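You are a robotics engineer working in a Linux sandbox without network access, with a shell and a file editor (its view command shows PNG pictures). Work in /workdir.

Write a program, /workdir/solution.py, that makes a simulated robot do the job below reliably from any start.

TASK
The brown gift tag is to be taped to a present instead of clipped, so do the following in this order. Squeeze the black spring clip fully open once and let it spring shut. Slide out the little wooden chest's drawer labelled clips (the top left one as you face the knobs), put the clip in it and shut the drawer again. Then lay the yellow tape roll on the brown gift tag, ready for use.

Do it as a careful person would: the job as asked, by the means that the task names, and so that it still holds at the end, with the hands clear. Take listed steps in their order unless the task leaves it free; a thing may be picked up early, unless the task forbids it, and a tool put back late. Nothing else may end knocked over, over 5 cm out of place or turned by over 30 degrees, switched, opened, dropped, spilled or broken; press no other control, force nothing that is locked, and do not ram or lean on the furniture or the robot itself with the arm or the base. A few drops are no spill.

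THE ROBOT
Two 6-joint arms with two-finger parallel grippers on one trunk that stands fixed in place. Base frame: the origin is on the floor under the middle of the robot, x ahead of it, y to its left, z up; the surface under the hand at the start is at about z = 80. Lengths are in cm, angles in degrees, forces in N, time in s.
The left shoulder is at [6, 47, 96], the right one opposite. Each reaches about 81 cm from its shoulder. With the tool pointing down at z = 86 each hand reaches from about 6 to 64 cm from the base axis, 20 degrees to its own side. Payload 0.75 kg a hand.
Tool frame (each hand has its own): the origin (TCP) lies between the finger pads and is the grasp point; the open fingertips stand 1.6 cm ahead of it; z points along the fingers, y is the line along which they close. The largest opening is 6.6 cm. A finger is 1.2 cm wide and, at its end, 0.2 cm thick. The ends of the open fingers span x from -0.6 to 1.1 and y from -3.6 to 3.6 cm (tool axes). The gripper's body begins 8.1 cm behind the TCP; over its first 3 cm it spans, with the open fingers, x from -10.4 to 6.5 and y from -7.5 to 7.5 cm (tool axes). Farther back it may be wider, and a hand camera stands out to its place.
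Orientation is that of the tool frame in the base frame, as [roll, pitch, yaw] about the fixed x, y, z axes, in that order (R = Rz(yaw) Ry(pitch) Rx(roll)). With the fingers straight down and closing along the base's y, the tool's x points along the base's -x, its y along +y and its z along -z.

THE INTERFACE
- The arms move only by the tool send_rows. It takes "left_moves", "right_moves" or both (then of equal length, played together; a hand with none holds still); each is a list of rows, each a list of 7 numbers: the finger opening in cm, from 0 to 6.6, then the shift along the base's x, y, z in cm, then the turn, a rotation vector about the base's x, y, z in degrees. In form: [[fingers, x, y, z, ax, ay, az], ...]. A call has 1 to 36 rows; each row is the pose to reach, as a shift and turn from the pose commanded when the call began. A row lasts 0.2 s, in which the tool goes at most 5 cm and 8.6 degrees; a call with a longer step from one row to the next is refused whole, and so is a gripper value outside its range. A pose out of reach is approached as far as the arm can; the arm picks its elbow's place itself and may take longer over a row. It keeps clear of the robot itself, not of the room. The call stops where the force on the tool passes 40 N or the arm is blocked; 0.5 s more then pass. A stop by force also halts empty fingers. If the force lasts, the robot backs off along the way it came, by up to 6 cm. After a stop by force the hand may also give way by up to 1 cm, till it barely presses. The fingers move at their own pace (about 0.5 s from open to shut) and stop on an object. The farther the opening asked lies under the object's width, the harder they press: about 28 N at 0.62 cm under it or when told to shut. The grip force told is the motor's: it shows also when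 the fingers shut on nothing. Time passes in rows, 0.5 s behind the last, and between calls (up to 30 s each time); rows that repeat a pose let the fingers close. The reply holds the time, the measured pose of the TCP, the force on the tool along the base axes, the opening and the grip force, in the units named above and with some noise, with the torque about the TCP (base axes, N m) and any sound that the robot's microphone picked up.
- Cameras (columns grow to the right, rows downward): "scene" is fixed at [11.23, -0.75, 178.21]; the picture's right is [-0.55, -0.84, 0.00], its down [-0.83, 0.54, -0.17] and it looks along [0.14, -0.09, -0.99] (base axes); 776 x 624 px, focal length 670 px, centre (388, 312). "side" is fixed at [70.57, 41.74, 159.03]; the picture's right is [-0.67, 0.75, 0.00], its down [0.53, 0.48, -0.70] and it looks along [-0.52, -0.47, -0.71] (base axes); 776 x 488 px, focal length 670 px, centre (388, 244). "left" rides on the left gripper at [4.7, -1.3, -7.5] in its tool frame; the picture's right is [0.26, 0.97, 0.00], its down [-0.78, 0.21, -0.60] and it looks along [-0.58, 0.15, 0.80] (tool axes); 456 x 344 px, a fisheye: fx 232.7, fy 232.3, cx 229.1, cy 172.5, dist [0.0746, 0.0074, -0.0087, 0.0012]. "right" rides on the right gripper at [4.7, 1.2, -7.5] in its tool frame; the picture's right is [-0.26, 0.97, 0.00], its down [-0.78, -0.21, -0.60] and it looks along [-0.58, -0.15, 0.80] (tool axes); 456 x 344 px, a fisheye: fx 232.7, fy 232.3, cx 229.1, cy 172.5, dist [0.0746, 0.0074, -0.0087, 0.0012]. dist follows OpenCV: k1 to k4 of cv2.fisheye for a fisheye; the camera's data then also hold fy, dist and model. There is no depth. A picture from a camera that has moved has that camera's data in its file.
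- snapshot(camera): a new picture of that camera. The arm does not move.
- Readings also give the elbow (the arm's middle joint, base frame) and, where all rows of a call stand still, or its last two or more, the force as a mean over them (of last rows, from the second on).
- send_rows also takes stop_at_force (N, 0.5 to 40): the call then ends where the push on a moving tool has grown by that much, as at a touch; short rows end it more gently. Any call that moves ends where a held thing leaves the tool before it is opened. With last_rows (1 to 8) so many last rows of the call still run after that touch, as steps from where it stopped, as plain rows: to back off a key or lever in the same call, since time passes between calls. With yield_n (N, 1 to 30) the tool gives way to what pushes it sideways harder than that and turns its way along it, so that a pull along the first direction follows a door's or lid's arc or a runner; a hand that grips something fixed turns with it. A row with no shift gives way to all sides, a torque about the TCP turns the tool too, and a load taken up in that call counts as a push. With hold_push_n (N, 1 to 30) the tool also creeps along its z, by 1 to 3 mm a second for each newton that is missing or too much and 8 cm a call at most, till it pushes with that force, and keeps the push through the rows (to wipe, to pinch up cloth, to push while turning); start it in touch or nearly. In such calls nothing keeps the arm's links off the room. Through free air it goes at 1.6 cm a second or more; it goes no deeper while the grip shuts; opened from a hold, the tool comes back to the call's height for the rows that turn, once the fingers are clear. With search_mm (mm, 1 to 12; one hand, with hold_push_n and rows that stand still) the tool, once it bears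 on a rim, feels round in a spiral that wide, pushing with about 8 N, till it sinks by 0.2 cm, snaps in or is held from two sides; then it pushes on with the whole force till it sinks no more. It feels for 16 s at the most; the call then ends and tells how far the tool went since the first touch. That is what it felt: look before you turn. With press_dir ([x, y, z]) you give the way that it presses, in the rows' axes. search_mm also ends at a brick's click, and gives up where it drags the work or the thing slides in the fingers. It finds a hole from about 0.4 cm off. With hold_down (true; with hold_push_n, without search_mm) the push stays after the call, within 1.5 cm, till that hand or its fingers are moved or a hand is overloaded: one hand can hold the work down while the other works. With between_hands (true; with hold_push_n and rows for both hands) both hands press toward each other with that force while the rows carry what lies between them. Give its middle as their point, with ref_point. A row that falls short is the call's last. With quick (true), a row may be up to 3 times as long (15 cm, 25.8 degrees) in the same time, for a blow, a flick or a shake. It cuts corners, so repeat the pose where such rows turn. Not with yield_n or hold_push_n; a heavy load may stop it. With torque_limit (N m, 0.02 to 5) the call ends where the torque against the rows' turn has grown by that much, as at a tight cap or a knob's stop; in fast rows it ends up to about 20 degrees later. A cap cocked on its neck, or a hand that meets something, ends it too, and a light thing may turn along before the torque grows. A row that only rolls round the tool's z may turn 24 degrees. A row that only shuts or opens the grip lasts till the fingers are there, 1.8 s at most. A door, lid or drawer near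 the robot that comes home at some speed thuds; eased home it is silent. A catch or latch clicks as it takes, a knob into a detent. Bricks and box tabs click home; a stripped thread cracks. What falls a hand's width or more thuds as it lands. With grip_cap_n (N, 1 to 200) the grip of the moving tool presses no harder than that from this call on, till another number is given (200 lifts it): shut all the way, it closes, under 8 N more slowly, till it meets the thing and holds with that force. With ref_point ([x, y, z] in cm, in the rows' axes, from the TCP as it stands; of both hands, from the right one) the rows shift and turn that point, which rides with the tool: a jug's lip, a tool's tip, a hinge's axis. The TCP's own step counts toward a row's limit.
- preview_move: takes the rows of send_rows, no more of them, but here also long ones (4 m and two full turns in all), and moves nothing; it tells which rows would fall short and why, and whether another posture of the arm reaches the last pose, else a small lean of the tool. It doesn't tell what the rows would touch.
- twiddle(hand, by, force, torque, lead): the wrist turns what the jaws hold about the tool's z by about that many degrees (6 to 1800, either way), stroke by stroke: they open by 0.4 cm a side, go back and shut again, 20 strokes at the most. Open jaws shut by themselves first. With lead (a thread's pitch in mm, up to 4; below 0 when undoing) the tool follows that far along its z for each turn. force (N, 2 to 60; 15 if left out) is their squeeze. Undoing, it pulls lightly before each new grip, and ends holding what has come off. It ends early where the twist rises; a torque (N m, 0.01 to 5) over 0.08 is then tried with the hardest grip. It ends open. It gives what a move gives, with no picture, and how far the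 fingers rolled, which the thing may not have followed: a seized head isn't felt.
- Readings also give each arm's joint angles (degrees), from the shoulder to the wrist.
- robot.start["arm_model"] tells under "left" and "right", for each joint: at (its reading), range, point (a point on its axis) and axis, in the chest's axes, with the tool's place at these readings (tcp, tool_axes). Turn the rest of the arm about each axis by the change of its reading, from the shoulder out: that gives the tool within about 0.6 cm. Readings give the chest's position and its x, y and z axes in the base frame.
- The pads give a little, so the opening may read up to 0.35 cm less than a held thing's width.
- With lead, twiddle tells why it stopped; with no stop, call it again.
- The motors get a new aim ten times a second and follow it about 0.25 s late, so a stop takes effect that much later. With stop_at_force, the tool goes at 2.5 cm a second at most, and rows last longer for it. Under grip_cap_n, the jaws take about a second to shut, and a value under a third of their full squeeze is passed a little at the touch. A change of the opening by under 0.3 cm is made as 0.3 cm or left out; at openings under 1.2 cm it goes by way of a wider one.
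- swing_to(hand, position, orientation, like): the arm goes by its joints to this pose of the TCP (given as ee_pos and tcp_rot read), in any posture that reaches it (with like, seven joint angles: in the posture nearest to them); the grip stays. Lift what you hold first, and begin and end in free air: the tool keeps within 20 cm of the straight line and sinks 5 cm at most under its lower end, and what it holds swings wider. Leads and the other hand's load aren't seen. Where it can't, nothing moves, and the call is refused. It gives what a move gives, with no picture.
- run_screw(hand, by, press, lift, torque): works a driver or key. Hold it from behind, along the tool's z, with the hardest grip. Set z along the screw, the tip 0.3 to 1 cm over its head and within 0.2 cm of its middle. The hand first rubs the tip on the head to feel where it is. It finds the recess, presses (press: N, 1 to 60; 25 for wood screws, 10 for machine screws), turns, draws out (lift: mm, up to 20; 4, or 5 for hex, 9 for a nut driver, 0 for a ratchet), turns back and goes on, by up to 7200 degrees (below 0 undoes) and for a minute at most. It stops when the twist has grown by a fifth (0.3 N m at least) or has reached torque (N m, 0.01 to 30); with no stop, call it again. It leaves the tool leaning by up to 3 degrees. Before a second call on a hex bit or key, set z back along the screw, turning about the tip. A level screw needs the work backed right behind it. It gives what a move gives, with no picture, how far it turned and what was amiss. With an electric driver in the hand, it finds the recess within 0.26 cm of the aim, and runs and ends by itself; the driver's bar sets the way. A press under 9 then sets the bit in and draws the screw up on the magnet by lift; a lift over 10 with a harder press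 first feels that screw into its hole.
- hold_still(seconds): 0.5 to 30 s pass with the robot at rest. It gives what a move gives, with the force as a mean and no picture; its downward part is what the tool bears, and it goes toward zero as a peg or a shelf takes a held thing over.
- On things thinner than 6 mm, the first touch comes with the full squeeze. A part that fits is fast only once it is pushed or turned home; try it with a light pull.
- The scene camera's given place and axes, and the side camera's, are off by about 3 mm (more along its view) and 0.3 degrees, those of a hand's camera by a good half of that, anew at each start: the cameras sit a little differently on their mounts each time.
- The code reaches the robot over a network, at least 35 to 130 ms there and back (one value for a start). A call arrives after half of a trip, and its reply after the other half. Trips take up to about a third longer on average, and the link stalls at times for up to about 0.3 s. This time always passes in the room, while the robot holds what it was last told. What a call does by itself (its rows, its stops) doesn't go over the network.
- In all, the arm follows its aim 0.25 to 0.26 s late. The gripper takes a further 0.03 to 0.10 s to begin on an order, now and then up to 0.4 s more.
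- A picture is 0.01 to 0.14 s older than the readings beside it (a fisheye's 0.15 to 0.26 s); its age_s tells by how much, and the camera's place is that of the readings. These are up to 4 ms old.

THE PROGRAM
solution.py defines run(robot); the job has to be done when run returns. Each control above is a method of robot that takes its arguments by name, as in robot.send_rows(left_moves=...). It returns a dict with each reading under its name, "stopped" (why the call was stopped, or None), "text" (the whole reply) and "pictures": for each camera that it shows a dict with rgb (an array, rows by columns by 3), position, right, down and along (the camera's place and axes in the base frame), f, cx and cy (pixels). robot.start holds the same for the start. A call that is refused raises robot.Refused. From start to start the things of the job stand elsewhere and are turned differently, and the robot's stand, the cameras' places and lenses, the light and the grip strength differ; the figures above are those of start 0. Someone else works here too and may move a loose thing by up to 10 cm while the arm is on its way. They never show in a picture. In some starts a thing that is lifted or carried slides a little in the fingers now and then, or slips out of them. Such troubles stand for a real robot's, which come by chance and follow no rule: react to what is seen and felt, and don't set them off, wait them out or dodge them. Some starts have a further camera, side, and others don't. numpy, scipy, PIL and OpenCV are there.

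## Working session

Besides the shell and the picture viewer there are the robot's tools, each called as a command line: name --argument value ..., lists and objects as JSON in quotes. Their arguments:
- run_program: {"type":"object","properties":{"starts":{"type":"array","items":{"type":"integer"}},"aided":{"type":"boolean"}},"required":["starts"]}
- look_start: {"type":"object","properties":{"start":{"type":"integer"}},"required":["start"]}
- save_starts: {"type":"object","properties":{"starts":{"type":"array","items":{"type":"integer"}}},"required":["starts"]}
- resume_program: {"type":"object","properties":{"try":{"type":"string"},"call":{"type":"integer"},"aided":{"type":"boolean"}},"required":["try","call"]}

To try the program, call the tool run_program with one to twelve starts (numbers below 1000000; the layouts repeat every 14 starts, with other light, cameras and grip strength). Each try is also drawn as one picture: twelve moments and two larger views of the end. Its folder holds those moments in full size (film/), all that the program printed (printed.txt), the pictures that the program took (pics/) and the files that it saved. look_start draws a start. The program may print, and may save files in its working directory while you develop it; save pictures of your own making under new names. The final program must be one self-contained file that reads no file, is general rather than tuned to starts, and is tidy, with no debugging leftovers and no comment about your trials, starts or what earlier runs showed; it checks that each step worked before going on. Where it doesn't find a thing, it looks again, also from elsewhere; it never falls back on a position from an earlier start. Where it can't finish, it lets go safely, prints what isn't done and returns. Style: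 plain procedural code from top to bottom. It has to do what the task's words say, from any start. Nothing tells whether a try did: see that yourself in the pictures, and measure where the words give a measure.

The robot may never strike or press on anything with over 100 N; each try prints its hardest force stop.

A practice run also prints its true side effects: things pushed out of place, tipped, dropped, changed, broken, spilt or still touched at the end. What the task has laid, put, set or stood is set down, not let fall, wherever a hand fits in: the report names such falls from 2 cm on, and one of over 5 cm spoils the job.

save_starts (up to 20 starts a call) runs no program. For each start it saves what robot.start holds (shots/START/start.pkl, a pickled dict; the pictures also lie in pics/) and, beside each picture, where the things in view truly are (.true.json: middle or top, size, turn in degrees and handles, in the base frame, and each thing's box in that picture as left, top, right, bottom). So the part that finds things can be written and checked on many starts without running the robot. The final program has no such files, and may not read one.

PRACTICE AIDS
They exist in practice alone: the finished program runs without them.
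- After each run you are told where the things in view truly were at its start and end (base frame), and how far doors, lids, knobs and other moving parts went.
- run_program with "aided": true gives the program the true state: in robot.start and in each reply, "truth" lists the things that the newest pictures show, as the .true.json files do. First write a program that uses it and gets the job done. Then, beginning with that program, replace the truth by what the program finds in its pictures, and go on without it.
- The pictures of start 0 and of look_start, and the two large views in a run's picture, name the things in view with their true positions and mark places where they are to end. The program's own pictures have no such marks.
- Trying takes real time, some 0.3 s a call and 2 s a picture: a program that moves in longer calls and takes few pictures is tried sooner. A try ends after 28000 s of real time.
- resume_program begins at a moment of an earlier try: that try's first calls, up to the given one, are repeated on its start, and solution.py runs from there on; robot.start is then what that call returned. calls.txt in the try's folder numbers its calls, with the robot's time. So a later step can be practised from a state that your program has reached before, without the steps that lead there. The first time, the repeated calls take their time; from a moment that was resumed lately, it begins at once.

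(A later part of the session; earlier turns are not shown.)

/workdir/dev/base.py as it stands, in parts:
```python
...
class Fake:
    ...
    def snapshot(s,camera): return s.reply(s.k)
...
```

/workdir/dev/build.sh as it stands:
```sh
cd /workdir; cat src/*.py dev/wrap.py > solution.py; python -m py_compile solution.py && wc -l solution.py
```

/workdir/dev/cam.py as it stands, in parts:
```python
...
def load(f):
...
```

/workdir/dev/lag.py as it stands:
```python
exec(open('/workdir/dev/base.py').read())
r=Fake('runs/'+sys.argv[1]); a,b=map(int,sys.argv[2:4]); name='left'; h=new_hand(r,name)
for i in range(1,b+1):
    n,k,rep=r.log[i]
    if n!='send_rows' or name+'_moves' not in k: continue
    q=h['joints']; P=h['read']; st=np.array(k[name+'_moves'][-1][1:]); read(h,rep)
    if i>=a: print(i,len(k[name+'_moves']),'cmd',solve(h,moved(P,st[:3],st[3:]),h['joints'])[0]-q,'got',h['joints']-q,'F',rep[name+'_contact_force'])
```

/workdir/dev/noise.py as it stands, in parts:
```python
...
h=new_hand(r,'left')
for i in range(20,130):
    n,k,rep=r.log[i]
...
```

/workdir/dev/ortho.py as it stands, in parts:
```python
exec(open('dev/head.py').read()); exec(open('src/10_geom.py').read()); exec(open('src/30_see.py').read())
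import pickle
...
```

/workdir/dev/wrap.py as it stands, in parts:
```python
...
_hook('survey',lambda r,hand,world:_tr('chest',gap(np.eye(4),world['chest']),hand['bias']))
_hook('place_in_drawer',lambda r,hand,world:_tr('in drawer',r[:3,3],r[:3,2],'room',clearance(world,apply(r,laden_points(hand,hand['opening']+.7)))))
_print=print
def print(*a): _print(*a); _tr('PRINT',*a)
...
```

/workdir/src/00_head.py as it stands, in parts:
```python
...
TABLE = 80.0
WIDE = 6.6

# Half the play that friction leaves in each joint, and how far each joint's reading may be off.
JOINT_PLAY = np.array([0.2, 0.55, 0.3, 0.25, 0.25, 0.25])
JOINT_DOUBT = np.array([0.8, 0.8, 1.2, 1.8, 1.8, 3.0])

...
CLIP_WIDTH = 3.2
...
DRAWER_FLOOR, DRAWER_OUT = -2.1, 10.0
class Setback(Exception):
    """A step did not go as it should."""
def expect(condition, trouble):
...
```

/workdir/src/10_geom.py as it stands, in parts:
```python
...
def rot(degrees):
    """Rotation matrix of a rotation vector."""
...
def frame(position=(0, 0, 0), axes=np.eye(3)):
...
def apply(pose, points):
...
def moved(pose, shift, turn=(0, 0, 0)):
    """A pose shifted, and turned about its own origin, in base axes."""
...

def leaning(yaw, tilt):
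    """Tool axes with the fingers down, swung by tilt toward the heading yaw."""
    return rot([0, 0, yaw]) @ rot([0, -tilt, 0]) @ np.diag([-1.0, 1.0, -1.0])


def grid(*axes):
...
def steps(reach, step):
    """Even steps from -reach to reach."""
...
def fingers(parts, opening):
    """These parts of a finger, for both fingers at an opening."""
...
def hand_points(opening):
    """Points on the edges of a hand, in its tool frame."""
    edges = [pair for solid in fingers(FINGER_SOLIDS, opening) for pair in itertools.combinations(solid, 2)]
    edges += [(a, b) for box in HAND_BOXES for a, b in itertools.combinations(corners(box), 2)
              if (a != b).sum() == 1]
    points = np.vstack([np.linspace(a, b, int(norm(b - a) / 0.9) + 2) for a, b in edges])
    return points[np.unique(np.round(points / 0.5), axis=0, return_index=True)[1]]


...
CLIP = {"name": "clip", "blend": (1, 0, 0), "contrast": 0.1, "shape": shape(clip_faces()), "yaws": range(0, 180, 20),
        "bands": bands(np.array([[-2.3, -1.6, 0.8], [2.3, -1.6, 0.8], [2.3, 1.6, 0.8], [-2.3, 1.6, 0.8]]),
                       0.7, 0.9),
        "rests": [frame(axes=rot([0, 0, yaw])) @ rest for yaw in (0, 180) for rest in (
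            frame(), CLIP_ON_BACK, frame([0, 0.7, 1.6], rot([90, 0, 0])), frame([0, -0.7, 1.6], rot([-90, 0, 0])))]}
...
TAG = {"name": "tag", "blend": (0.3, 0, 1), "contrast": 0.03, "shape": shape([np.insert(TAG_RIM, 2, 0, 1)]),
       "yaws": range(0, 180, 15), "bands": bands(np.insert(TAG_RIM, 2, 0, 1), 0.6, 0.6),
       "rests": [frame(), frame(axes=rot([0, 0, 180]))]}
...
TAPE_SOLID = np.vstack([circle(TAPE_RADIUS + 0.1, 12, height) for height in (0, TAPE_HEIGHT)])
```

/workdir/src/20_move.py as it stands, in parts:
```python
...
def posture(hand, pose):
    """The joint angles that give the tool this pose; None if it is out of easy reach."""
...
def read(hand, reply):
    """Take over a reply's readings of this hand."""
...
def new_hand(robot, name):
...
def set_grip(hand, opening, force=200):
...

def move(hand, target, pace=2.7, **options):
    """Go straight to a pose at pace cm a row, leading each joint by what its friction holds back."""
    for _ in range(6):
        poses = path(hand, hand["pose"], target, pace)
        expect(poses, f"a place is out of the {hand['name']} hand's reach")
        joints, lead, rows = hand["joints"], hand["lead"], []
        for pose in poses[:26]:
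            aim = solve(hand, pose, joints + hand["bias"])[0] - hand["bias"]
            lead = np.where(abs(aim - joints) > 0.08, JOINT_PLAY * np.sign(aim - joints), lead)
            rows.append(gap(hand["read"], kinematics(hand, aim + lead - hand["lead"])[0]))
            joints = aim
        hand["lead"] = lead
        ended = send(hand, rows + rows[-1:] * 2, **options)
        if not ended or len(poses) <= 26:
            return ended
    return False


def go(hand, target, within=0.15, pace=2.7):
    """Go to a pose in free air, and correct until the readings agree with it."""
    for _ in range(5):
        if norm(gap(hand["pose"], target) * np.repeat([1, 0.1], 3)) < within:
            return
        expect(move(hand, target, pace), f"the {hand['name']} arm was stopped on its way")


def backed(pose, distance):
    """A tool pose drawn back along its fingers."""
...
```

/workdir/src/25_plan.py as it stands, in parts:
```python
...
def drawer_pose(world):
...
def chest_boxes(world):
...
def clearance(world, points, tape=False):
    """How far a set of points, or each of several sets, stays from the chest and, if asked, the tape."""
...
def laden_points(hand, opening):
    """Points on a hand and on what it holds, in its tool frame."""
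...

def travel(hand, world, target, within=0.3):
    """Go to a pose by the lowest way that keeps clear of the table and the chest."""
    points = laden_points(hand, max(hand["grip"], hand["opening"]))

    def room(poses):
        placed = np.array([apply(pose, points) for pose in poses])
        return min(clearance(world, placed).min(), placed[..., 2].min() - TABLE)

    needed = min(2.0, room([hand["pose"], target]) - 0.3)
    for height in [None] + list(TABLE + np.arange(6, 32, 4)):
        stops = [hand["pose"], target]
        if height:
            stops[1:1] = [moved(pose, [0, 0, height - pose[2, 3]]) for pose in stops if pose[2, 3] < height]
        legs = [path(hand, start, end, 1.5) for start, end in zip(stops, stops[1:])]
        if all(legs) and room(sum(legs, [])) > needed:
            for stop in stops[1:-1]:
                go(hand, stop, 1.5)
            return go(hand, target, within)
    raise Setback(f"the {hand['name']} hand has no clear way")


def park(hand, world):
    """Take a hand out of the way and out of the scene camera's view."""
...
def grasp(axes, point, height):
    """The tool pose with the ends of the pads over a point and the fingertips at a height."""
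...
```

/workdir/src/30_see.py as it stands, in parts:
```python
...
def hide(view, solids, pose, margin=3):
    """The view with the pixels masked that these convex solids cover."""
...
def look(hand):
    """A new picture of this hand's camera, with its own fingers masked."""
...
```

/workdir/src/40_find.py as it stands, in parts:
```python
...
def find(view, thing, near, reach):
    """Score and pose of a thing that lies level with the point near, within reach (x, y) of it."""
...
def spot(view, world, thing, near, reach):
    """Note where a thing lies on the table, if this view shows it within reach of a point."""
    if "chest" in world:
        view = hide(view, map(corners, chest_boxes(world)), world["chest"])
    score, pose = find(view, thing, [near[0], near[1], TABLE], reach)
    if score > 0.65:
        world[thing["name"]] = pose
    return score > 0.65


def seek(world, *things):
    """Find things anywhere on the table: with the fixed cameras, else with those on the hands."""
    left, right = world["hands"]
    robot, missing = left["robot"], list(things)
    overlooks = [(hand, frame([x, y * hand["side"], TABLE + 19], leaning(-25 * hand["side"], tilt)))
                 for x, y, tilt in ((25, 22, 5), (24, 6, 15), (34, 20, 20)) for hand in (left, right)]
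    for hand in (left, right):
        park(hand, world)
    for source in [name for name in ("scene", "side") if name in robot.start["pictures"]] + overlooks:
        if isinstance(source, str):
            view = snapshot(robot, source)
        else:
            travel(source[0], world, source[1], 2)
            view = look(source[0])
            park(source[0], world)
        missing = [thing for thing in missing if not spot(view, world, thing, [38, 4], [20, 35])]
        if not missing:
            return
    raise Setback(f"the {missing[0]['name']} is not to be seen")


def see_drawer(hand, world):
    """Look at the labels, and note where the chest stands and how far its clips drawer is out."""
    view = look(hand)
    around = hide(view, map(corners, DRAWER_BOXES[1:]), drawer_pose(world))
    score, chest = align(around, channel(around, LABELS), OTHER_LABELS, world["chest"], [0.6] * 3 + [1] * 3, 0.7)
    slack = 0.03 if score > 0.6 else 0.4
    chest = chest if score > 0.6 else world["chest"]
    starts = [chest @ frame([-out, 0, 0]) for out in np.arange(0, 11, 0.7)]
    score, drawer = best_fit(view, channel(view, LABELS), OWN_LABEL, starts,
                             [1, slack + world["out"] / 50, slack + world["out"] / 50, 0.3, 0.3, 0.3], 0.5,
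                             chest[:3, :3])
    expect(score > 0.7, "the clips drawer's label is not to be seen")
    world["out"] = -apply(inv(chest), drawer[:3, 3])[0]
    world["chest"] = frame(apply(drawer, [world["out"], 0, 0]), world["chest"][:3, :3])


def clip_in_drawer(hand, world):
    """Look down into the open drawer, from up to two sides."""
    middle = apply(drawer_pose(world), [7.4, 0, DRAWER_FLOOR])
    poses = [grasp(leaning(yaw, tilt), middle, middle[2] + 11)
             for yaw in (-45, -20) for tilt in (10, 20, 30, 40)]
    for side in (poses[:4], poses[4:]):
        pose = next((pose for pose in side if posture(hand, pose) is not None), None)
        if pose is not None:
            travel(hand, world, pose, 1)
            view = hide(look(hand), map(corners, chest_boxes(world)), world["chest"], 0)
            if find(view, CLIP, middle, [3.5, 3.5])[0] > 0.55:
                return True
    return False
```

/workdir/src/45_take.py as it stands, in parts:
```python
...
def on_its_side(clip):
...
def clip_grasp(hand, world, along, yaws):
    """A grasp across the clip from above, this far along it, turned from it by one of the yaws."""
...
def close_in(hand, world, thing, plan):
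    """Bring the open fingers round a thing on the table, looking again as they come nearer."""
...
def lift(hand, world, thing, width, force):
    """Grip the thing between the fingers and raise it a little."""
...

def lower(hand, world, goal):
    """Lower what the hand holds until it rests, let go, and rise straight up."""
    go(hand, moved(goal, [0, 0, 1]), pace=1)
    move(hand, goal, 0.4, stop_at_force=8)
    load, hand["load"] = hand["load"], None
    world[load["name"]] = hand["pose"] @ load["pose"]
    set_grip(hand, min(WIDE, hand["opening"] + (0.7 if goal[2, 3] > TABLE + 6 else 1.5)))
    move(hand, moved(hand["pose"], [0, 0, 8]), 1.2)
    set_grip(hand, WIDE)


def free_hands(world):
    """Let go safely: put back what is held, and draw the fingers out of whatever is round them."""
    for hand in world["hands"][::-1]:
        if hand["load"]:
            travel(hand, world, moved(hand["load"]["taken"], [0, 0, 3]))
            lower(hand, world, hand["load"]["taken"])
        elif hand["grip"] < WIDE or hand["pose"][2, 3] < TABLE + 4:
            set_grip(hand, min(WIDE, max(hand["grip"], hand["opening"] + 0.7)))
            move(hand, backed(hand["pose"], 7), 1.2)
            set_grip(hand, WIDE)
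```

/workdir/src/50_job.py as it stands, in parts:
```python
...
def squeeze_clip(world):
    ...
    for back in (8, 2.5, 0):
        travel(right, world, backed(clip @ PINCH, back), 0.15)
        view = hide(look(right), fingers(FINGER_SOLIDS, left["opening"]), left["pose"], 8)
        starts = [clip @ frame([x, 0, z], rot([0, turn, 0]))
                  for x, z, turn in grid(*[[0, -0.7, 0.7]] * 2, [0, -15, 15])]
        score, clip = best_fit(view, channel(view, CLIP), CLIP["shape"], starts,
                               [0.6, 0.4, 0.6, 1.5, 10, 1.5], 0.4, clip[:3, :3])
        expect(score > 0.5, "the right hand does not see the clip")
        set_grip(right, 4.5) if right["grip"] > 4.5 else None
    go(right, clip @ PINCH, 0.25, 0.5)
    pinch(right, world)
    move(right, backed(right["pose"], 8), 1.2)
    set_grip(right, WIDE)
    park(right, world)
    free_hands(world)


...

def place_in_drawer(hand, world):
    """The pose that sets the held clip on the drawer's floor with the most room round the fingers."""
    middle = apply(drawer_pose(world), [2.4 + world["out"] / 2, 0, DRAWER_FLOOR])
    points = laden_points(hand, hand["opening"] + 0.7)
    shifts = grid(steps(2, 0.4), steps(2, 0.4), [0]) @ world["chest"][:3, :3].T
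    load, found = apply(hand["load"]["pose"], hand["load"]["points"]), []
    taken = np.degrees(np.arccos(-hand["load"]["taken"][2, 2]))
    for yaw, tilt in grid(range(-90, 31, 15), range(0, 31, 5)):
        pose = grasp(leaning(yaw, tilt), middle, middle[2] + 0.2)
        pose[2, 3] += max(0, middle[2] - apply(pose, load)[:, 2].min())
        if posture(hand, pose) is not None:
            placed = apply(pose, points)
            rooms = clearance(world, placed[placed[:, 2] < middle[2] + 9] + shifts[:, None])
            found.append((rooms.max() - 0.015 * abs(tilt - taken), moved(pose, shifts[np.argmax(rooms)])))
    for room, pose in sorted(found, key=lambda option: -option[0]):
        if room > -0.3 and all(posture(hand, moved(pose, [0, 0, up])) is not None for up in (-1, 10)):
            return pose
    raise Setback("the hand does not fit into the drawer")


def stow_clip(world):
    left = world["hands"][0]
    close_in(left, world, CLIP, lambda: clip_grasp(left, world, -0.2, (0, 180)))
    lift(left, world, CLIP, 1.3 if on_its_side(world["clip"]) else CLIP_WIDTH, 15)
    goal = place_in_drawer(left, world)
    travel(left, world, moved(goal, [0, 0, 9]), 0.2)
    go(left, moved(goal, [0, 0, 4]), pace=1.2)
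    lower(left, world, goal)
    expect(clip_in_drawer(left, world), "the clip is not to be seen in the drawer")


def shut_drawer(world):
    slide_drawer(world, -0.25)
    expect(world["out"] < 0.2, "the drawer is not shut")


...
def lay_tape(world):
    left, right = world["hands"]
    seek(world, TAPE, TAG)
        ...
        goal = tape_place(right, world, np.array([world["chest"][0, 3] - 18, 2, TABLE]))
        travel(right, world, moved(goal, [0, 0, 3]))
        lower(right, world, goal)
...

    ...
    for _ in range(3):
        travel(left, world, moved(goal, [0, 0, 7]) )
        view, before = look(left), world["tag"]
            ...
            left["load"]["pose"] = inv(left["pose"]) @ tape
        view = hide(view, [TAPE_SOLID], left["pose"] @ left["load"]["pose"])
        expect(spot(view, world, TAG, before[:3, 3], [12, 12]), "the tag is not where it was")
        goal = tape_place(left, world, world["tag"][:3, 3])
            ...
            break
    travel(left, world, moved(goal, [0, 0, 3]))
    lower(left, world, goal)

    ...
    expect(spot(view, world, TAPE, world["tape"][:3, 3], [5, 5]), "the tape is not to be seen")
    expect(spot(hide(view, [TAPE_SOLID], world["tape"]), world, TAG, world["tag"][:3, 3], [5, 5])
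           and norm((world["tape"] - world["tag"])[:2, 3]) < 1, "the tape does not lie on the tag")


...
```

```bash
cd /workdir; sed -i 's/for i in range(20,130):/for i in range(19,112):/; s/^h=new_hand(r,.left.)/h=new_hand(r,"left"); last=r.log[0][2]/' dev/noise.py; python dev/noise.py | tail -n +6 | cut -c1-200 | head -14; python dev/lag.py 009_start21 93 108
```

```text
20 cam-read [-0.148  0.016 -0.045 -0.009  0.006 -0.019] cam-fk [-0.138  0.008  0.011 -0.047 -0.019  0.034]
25 cam-read [-0.066 -0.022 -0.062  0.034  0.04  -0.009] cam-fk [-0.019 -0.029  0.005 -0.033 -0.079 -0.017]
27 cam-read [-0.04  -0.039 -0.003 -0.055  0.001 -0.026] cam-fk [-0.054 -0.062  0.001 -0.073  0.     0.034]
69 cam-read [-0.145 -0.01  -0.037 -0.031 -0.022  0.008] cam-fk [-0.109 -0.011  0.018 -0.077 -0.065  0.041]
72 cam-read [-0.147  0.    -0.039 -0.014  0.04   0.058] cam-fk [-0.183 -0.066 -0.015 -0.056  0.015 -0.055]
83 cam-read [-0.141  0.    -0.055  0.012  0.025  0.074] cam-fk [-0.195 -0.039 -0.049 -0.051  0.031 -0.063]
87 cam-read [-0.05  -0.024 -0.021 -0.069 -0.012 -0.019] cam-fk [-0.095 -0.01  -0.019  0.047  0.004 -0.093]
89 cam-read [-0.076 -0.016 -0.026 -0.004  0.008 -0.002] cam-fk [-0.099  0.001 -0.029  0.025  0.03  -0.06 ]
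111 cam-read [-0.08   0.014  0.002  0.007 -0.036 -0.003] cam-fk [-0.079 -0.003  0.037 -0.033 -0.065 -0.029]
{'position': array([ 23.43,  20.31, 121.83]), 'right': array([-0.254,  0.967,  0.006]), 'down': array([0.78 , 0.201, 0.593]), 'along': array([ 0.572,  0.155, -0.805]), 'f': 232.7, 'cx': 229.1, 'cy': 1
93 6 cmd [ 0.   -6.8  -2.48  2.76  7.9  -3.28] got [-0.07 -4.99 -2.21  2.68  7.84 -3.06] F [0.2, -1.0, -11.2]
94 9 cmd [  0.   -15.29 -19.59   3.64  34.48  -6.44] got [  0.6  -14.25 -20.18   3.28  33.82  -5.91] F [0.2, -1.3, -8.4]
95 11 cmd [ -3.83  53.06 -74.85   5.18  24.9  -19.19] got [ -4.18  52.31 -74.6    5.71  24.32 -18.87] F [-22.0, 20.3, -10.3]
96 3 cmd [ 0.76 -2.86  6.76 -1.   -4.91 -0.1 ] got [ 0.46 -0.37  6.11 -0.62 -4.36 -0.64] F [24.0, -21.8, 7.3]
97 3 cmd [-0.5  -1.38  0.03  0.62 -0.03  1.04] got [-0.35 -0.84 -0.89  0.66  0.56  0.61] F [15.0, -15.2, 2.1]
98 7 cmd [  0.25  -1.37  11.97  -1.06 -10.82   0.35] got [  0.09  -2.14  12.91  -0.96 -11.14   0.84] F [22.1, -20.1, 3.6]
99 3 cmd [ 0.56  1.86 -1.53  0.9   0.82 -0.99] got [ 0.51 -0.   -0.2   0.55 -0.   -0.77] F [-3.6, 4.7, -3.1]
100 3 cmd [-0.75  0.75 -0.71 -0.65  0.31  0.78] got [-0.43  0.05 -0.72 -0.45  0.35  0.38] F [-10.8, 9.3, -3.0]
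101 3 cmd [ 0.48  0.71 -0.02  0.8  -0.02 -0.6 ] got [ 0.26  0.74 -0.32  0.46  0.12 -0.37] F [-18.7, 17.1, -5.5]
102 3 cmd [-0.57 -0.01  0.88 -0.66 -0.64  0.76] got [-0.36  0.05  0.07 -0.18 -0.14  0.47] F [-2.4, 1.3, 4.7]
103 6 cmd [ 0.19  0.59  4.8  -0.02 -5.24  0.03] got [ 0.03  0.34  5.09 -0.17 -5.47  0.13] F [0.4, 0.1, 6.2]
104 3 cmd [ 0.56  0.24 -0.87  0.65  0.72 -0.61] got [ 0.46  0.17 -0.05  0.21  0.21 -0.17] F [-16.3, 16.0, -4.0]
105 3 cmd [-0.71  0.07 -0.24 -0.06  0.01  0.07] got [-0.32  0.08 -0.3  -0.05  0.13 -0.02] F [-16.1, 14.7, -2.7]
106 5 cmd [ 0.01  0.34  1.95 -0.03 -2.25  0.15] got [-0.06  0.22  1.57  0.15 -2.11 -0.01] F [2.2, -2.8, 0.4]
107 3 cmd [ 0. -0.  0. -0. -0. -0.] got [-0.19 -0.04  0.15 -0.23 -0.1   0.07] F [-7.0, 7.8, -3.4]
108 9 cmd [  0.    -0.7  -14.68   0.07  15.27  -0.64] got [  0.17  -0.19 -15.67   0.21  15.54  -0.35] F [-13.9, 13.5, -8.2]
```

```bash
cd /workdir; cp -r src dev/src_v1; python - <<'E'
import re
def sub(f,a,b):
    s=open(f).read(); assert s.count(a)==1,(f,a,s.count(a)); open(f,'w').write(s.replace(a,b))
def cut(f,a,b,new):
    s=open(f).read(); i=s.index(a); j=s.index(b,i) if b else len(s); open(f,'w').write(s[:i]+new+s[j:])
sub('src/00_head.py','''# Half the play that friction leaves in each joint, and how far each joint's reading may be off.
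JOINT_PLAY = np.array([0.2, 0.55, 0.3, 0.25, 0.25, 0.25])
''','''# Half the play that friction leaves in each joint, what each cm of reach adds to it, and how far
# each joint's reading may be off.
JOINT_PLAY = np.array([0.1, 0.45, 0.3, 0.1, 0.1, 0.1])
PLAY_BY_REACH = np.array([0, 0.01, 0, 0, 0, 0])
''')
sub('src/20_move.py','''            lead = np.where(abs(aim - joints) > 0.08, JOINT_PLAY * np.sign(aim - joints), lead)
''','''            play = JOINT_PLAY + PLAY_BY_REACH * norm((pose[:3, 3] - hand["pivots"][0])[:2])
            lead = np.where(abs(aim - joints) > 0.08, play * np.sign(aim - joints), lead)
''')
sub('src/20_move.py','def move(hand, target, pace=2.7, **options):','def move(hand, target, pace=2.7):')
sub('src/20_move.py','rows + rows[-1:] * 2, **options)','rows + rows[-1:] * 2)')
sub('src/10_geom.py','int(norm(b - a) / 0.9) + 2) for a, b in edges])','int(norm(b - a) / 0.4) + 2) for a, b in edges])')
sub('src/10_geom.py','np.round(points / 0.5)','np.round(points / 0.3)')
sub('src/10_geom.py','''def leaning(yaw, tilt):
    """Tool axes with the fingers down, swung by tilt toward the heading yaw."""
    return rot([0, 0, yaw]) @ rot([0, -tilt, 0]) @ np.diag([-1.0, 1.0, -1.0])
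''','''def leaning(yaw, tilt, bank=0):
    """Tool axes with the fingers down, swung by tilt toward the heading yaw and by bank to its right."""
    return rot([0, 0, yaw]) @ rot([-bank, 0, 0]) @ rot([0, -tilt, 0]) @ np.diag([-1.0, 1.0, -1.0])
''')
sub('src/25_plan.py','''def travel(hand''','''def raised(hand, pose, height):
    """A pose brought up to a height, and as far in toward the shoulder as the arm's reach then asks."""
    inward = (hand["pivots"][0] - pose[:3, 3]) * [1, 1, 0]
    poses = (moved(pose, share * inward + [0, 0, height - pose[2, 3]]) for share in np.arange(0, 0.3, 0.03))
    return next((higher for higher in poses if posture(hand, higher) is not None), pose)


def travel(hand''')
sub('src/25_plan.py','[moved(pose, [0, 0, height - pose[2, 3]]) for pose in stops','[raised(hand, pose, height) for pose in stops')
cut('src/40_find.py','def clip_in_drawer',None,'''def clip_in_drawer(world):
    """Whether a fixed camera shows the clip on the floor of the open drawer."""
    middle = apply(drawer_pose(world), [7.4, 0, DRAWER_FLOOR])
    return any(find(hide(view, map(corners, chest_boxes(world)), world["chest"], 0), CLIP, middle, [4.5, 4])[0] > 0.6
               for view in fixed_views(world))


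''')
cut('src/40_find.py','def seek(','def see_drawer','''def fixed_views(world):
    """New pictures of the fixed cameras, one after the other, with the hands out of the way."""
    for hand in world["hands"]:
        park(hand, world)
    robot = world["hands"][0]["robot"]
    for camera in ("scene", "side"):
        if camera in robot.start["pictures"]:
            yield snapshot(robot, camera)


def hand_views(world):
    """New pictures of the table from the hands' cameras, one after the other."""
    for x, y, tilt in ((25, 22, 5), (24, 6, 15), (34, 20, 20)):
        for hand in world["hands"]:
            travel(hand, world, frame([x, y * hand["side"], TABLE + 19], leaning(-25 * hand["side"], tilt)), 2)
            view = look(hand)
            park(hand, world)
            yield view


def seek(world, *things):
    """Find things anywhere on the table: with the fixed cameras, else with those on the hands."""
    for view in itertools.chain(fixed_views(world), hand_views(world)):
        things = [thing for thing in things if not spot(view, world, thing, [38, 4], [20, 35])]
        if not things:
            return
    raise Setback(f"the {things[0]['name']} is not to be seen")


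''')
sub('src/40_find.py','''    score, pose = find(view, thing, [near[0]''','''    if thing is TAG:
        view = hide(view, [TAPE_SOLID], world["tape"])
    score, pose = find(view, thing, [near[0]''')
cut('src/45_take.py','def lower(','def free_hands','''def lower(hand, world, goal):
    """Bring what the hand holds down to its place along the fingers, let go, and draw back."""
    go(hand, backed(goal, 1), pace=1)
    move(hand, goal, 0.4)
    go(hand, goal, 0.4, 0.4, tries=1)
    load, hand["load"] = hand["load"], None
    world[load["name"]] = hand["pose"] @ load["pose"]
    set_grip(hand, min(WIDE, hand["opening"] + (0.6 if goal[2, 3] > TABLE + 6 else 1.5)))
    move(hand, backed(hand["pose"], 7), 1.2)
    set_grip(hand, WIDE)


''')
sub('src/45_take.py','travel(hand, world, moved(hand["load"]["taken"], [0, 0, 3]))','travel(hand, world, backed(hand["load"]["taken"], 3))')
sub('src/20_move.py','def go(hand, target, within=0.15, pace=2.7):','def go(hand, target, within=0.15, pace=2.7, tries=4):')
sub('src/20_move.py','''    for _ in range(5):
        if norm(gap''','''    for _ in range(tries):
        if norm(gap''')
cut('src/50_job.py','def place_in_drawer','def shut_drawer','''def place_in_drawer(hand, world):
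    """The pose that sets the held clip on the drawer's floor with the most room round the fingers."""
    middle = apply(drawer_pose(world), [2.4 + world["out"] / 2, 0, DRAWER_FLOOR])
    points = laden_points(hand, hand["opening"] + 0.6)
    taken, found = np.degrees(np.arccos(-hand["load"]["taken"][2, 2])), []
    for yaw, tilt, bank in grid((-30, -15, 0, 15), range(5, 26, 5), range(0, 26, 5)):
        pose = grasp(leaning(yaw, tilt, bank), middle, middle[2])
        pose[2, 3] += middle[2] + 0.15 - apply(pose, points)[:, 2].min()
        low = points[apply(pose, points)[:, 2] < middle[2] + 8.5]
        for axis in (1, 0, 1):
            shifts = np.outer(steps(2.4, 0.2), world["chest"][:3, axis])
            rooms = clearance(world, apply(pose, low) + shifts[:, None])
            pose = moved(pose, shifts[np.argmax(rooms - 0.02 * norm(shifts, axis=1))])
        found.append((rooms.max() - 0.012 * (abs(tilt - taken) + bank), pose))
    for _, pose in sorted(found, key=lambda option: -option[0]):
        if all(posture(hand, backed(pose, back)) is not None for back in (-0.5, 8)):
            return pose
    raise Setback("the inside of the drawer is out of reach")


def stow_clip(world):
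    left = world["hands"][0]
    close_in(left, world, CLIP, lambda: clip_grasp(left, world, -0.2, (0, 180)))
    lift(left, world, CLIP, 1.3 if on_its_side(world["clip"]) else CLIP_WIDTH, 15)
    goal = place_in_drawer(left, world)
    travel(left, world, backed(goal, 8))
    go(left, backed(goal, 3.5), 0.2, 1.2)
    lower(left, world, goal)
    expect(clip_in_drawer(world), "the clip is not to be seen in the drawer")


''')
sub('src/50_job.py','''        set_grip(right, 4.5) if right["grip"] > 4.5 else None
''','''        set_grip(right, 4.5)
''')
sub('src/50_job.py','''        travel(right, world, moved(goal, [0, 0, 3]))''','''        travel(right, world, backed(goal, 3))''')
sub('src/50_job.py','''moved(goal, [0, 0, 7]) )''','''moved(goal, [0, 0, 6]))''')
sub('src/50_job.py','''        view = hide(view, [TAPE_SOLID], left["pose"] @ left["load"]["pose"])
''','''        world["tape"] = left["pose"] @ left["load"]["pose"]
''')
sub('src/50_job.py','''    travel(left, world, moved(goal, [0, 0, 3]))''','''    travel(left, world, backed(goal, 3))''')
sub('src/50_job.py','spot(hide(view, [TAPE_SOLID], world["tape"]), world, TAG','spot(view, world, TAG')
sub('dev/wrap.py',"hand['opening']+.7","hand['opening']+.6")
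E
cat > dev/t_place.py <<'E'
exec(open('/workdir/dev/base.py').read())
r=Fake('runs/009_start20'); h=new_hand(r,'left'); h['opening']=3.17; print(len(hand_points(4)))
for kx,ky in ((54.5,.8),(55,0),(49.5,.8),(54.5,5.8),(49.5,5.8),(54.5,10.8),(49.5,10.8)):
    w={'chest':frame([kx,ky,91.2]),'out':10.1,'clip':frame([34,16,80])}; h['load']=None
    g=clip_grasp(h,w,-.2,(0,180)); h['load']={'pose':inv(g)@w['clip'],'points':CLIP['shape']['points'][::8],'taken':g}
    t=time.time(); p=place_in_drawer(h,w); P=laden_points(h,3.77)
    print(kx,ky,p[:3,3]-w['chest'][:3,3],p[:3,2],p[:3,1],'room',np.array([clearance(w,apply(backed(p,b),P)) for b in (0,1,2,4,6,8)]),'elbow %.0f'%posture(h,p)[2],'%.1fs'%(time.time()-t))
E
python dev/t_place.py
```

```text
1834
54.5 0.8 [-2.43 -0.35  0.51] [ 0.25 -0.28 -0.93] [-0.24  0.91 -0.34] room [0.04 0.09 0.45 1.43 1.67 1.76] elbow 31 3.9s
55 0 [-2.93 -0.68  0.6 ] [ 0.34 -0.24 -0.91] [ 0.    0.97 -0.26] room [0.08 0.1  0.42 1.12 1.15 1.02] elbow 30 4.1s
49.5 0.8 [-2.3  -0.63  0.43] [ 0.15 -0.23 -0.96] [-0.25  0.93 -0.26] room [0.56 0.9  1.36 1.83 2.32 2.65] elbow 38 3.9s
54.5 5.8 [-2.3  -0.63  0.43] [ 0.15 -0.23 -0.96] [-0.25  0.93 -0.26] room [0.56 0.9  1.36 1.83 2.32 2.65] elbow 38 3.9s
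49.5 5.8 [-2.44  0.17  0.22] [ 0.11 -0.06 -0.99] [-0.26  0.96 -0.09] room [0.7  1.03 1.35 1.78 2.32 2.89] elbow 46 3.8s
54.5 10.8 [-2.44  0.17  0.22] [ 0.11 -0.06 -0.99] [-0.26  0.96 -0.09] room [0.7  1.03 1.35 1.78 2.32 2.89] elbow 44 3.8s
49.5 10.8 [-2.44  0.17  0.29] [ 0.11 -0.06 -0.99] [-0.26  0.96 -0.09] room [0.73 1.07 1.38 1.81 2.12 2.86] elbow 63 3.9s
```

```bash
cd /workdir; sh dev/build.sh; cat > dev/sum.sh <<'E'
# short summary of runs
for d in "$@"; do echo "== $d"; cut -c1-170 $d/trace.txt | sed 's/  */ /g' | grep -E "in drawer|STOPPED|move lower left to \[[45]|fit [a-z_]* [a-z]* 0\.[0-7]|PRINT|calls 4" | grep -v "other 0\.[67]" | cut -c1-140 | head -${N:-12}; done
E
```

```text
1042 solution.py
```

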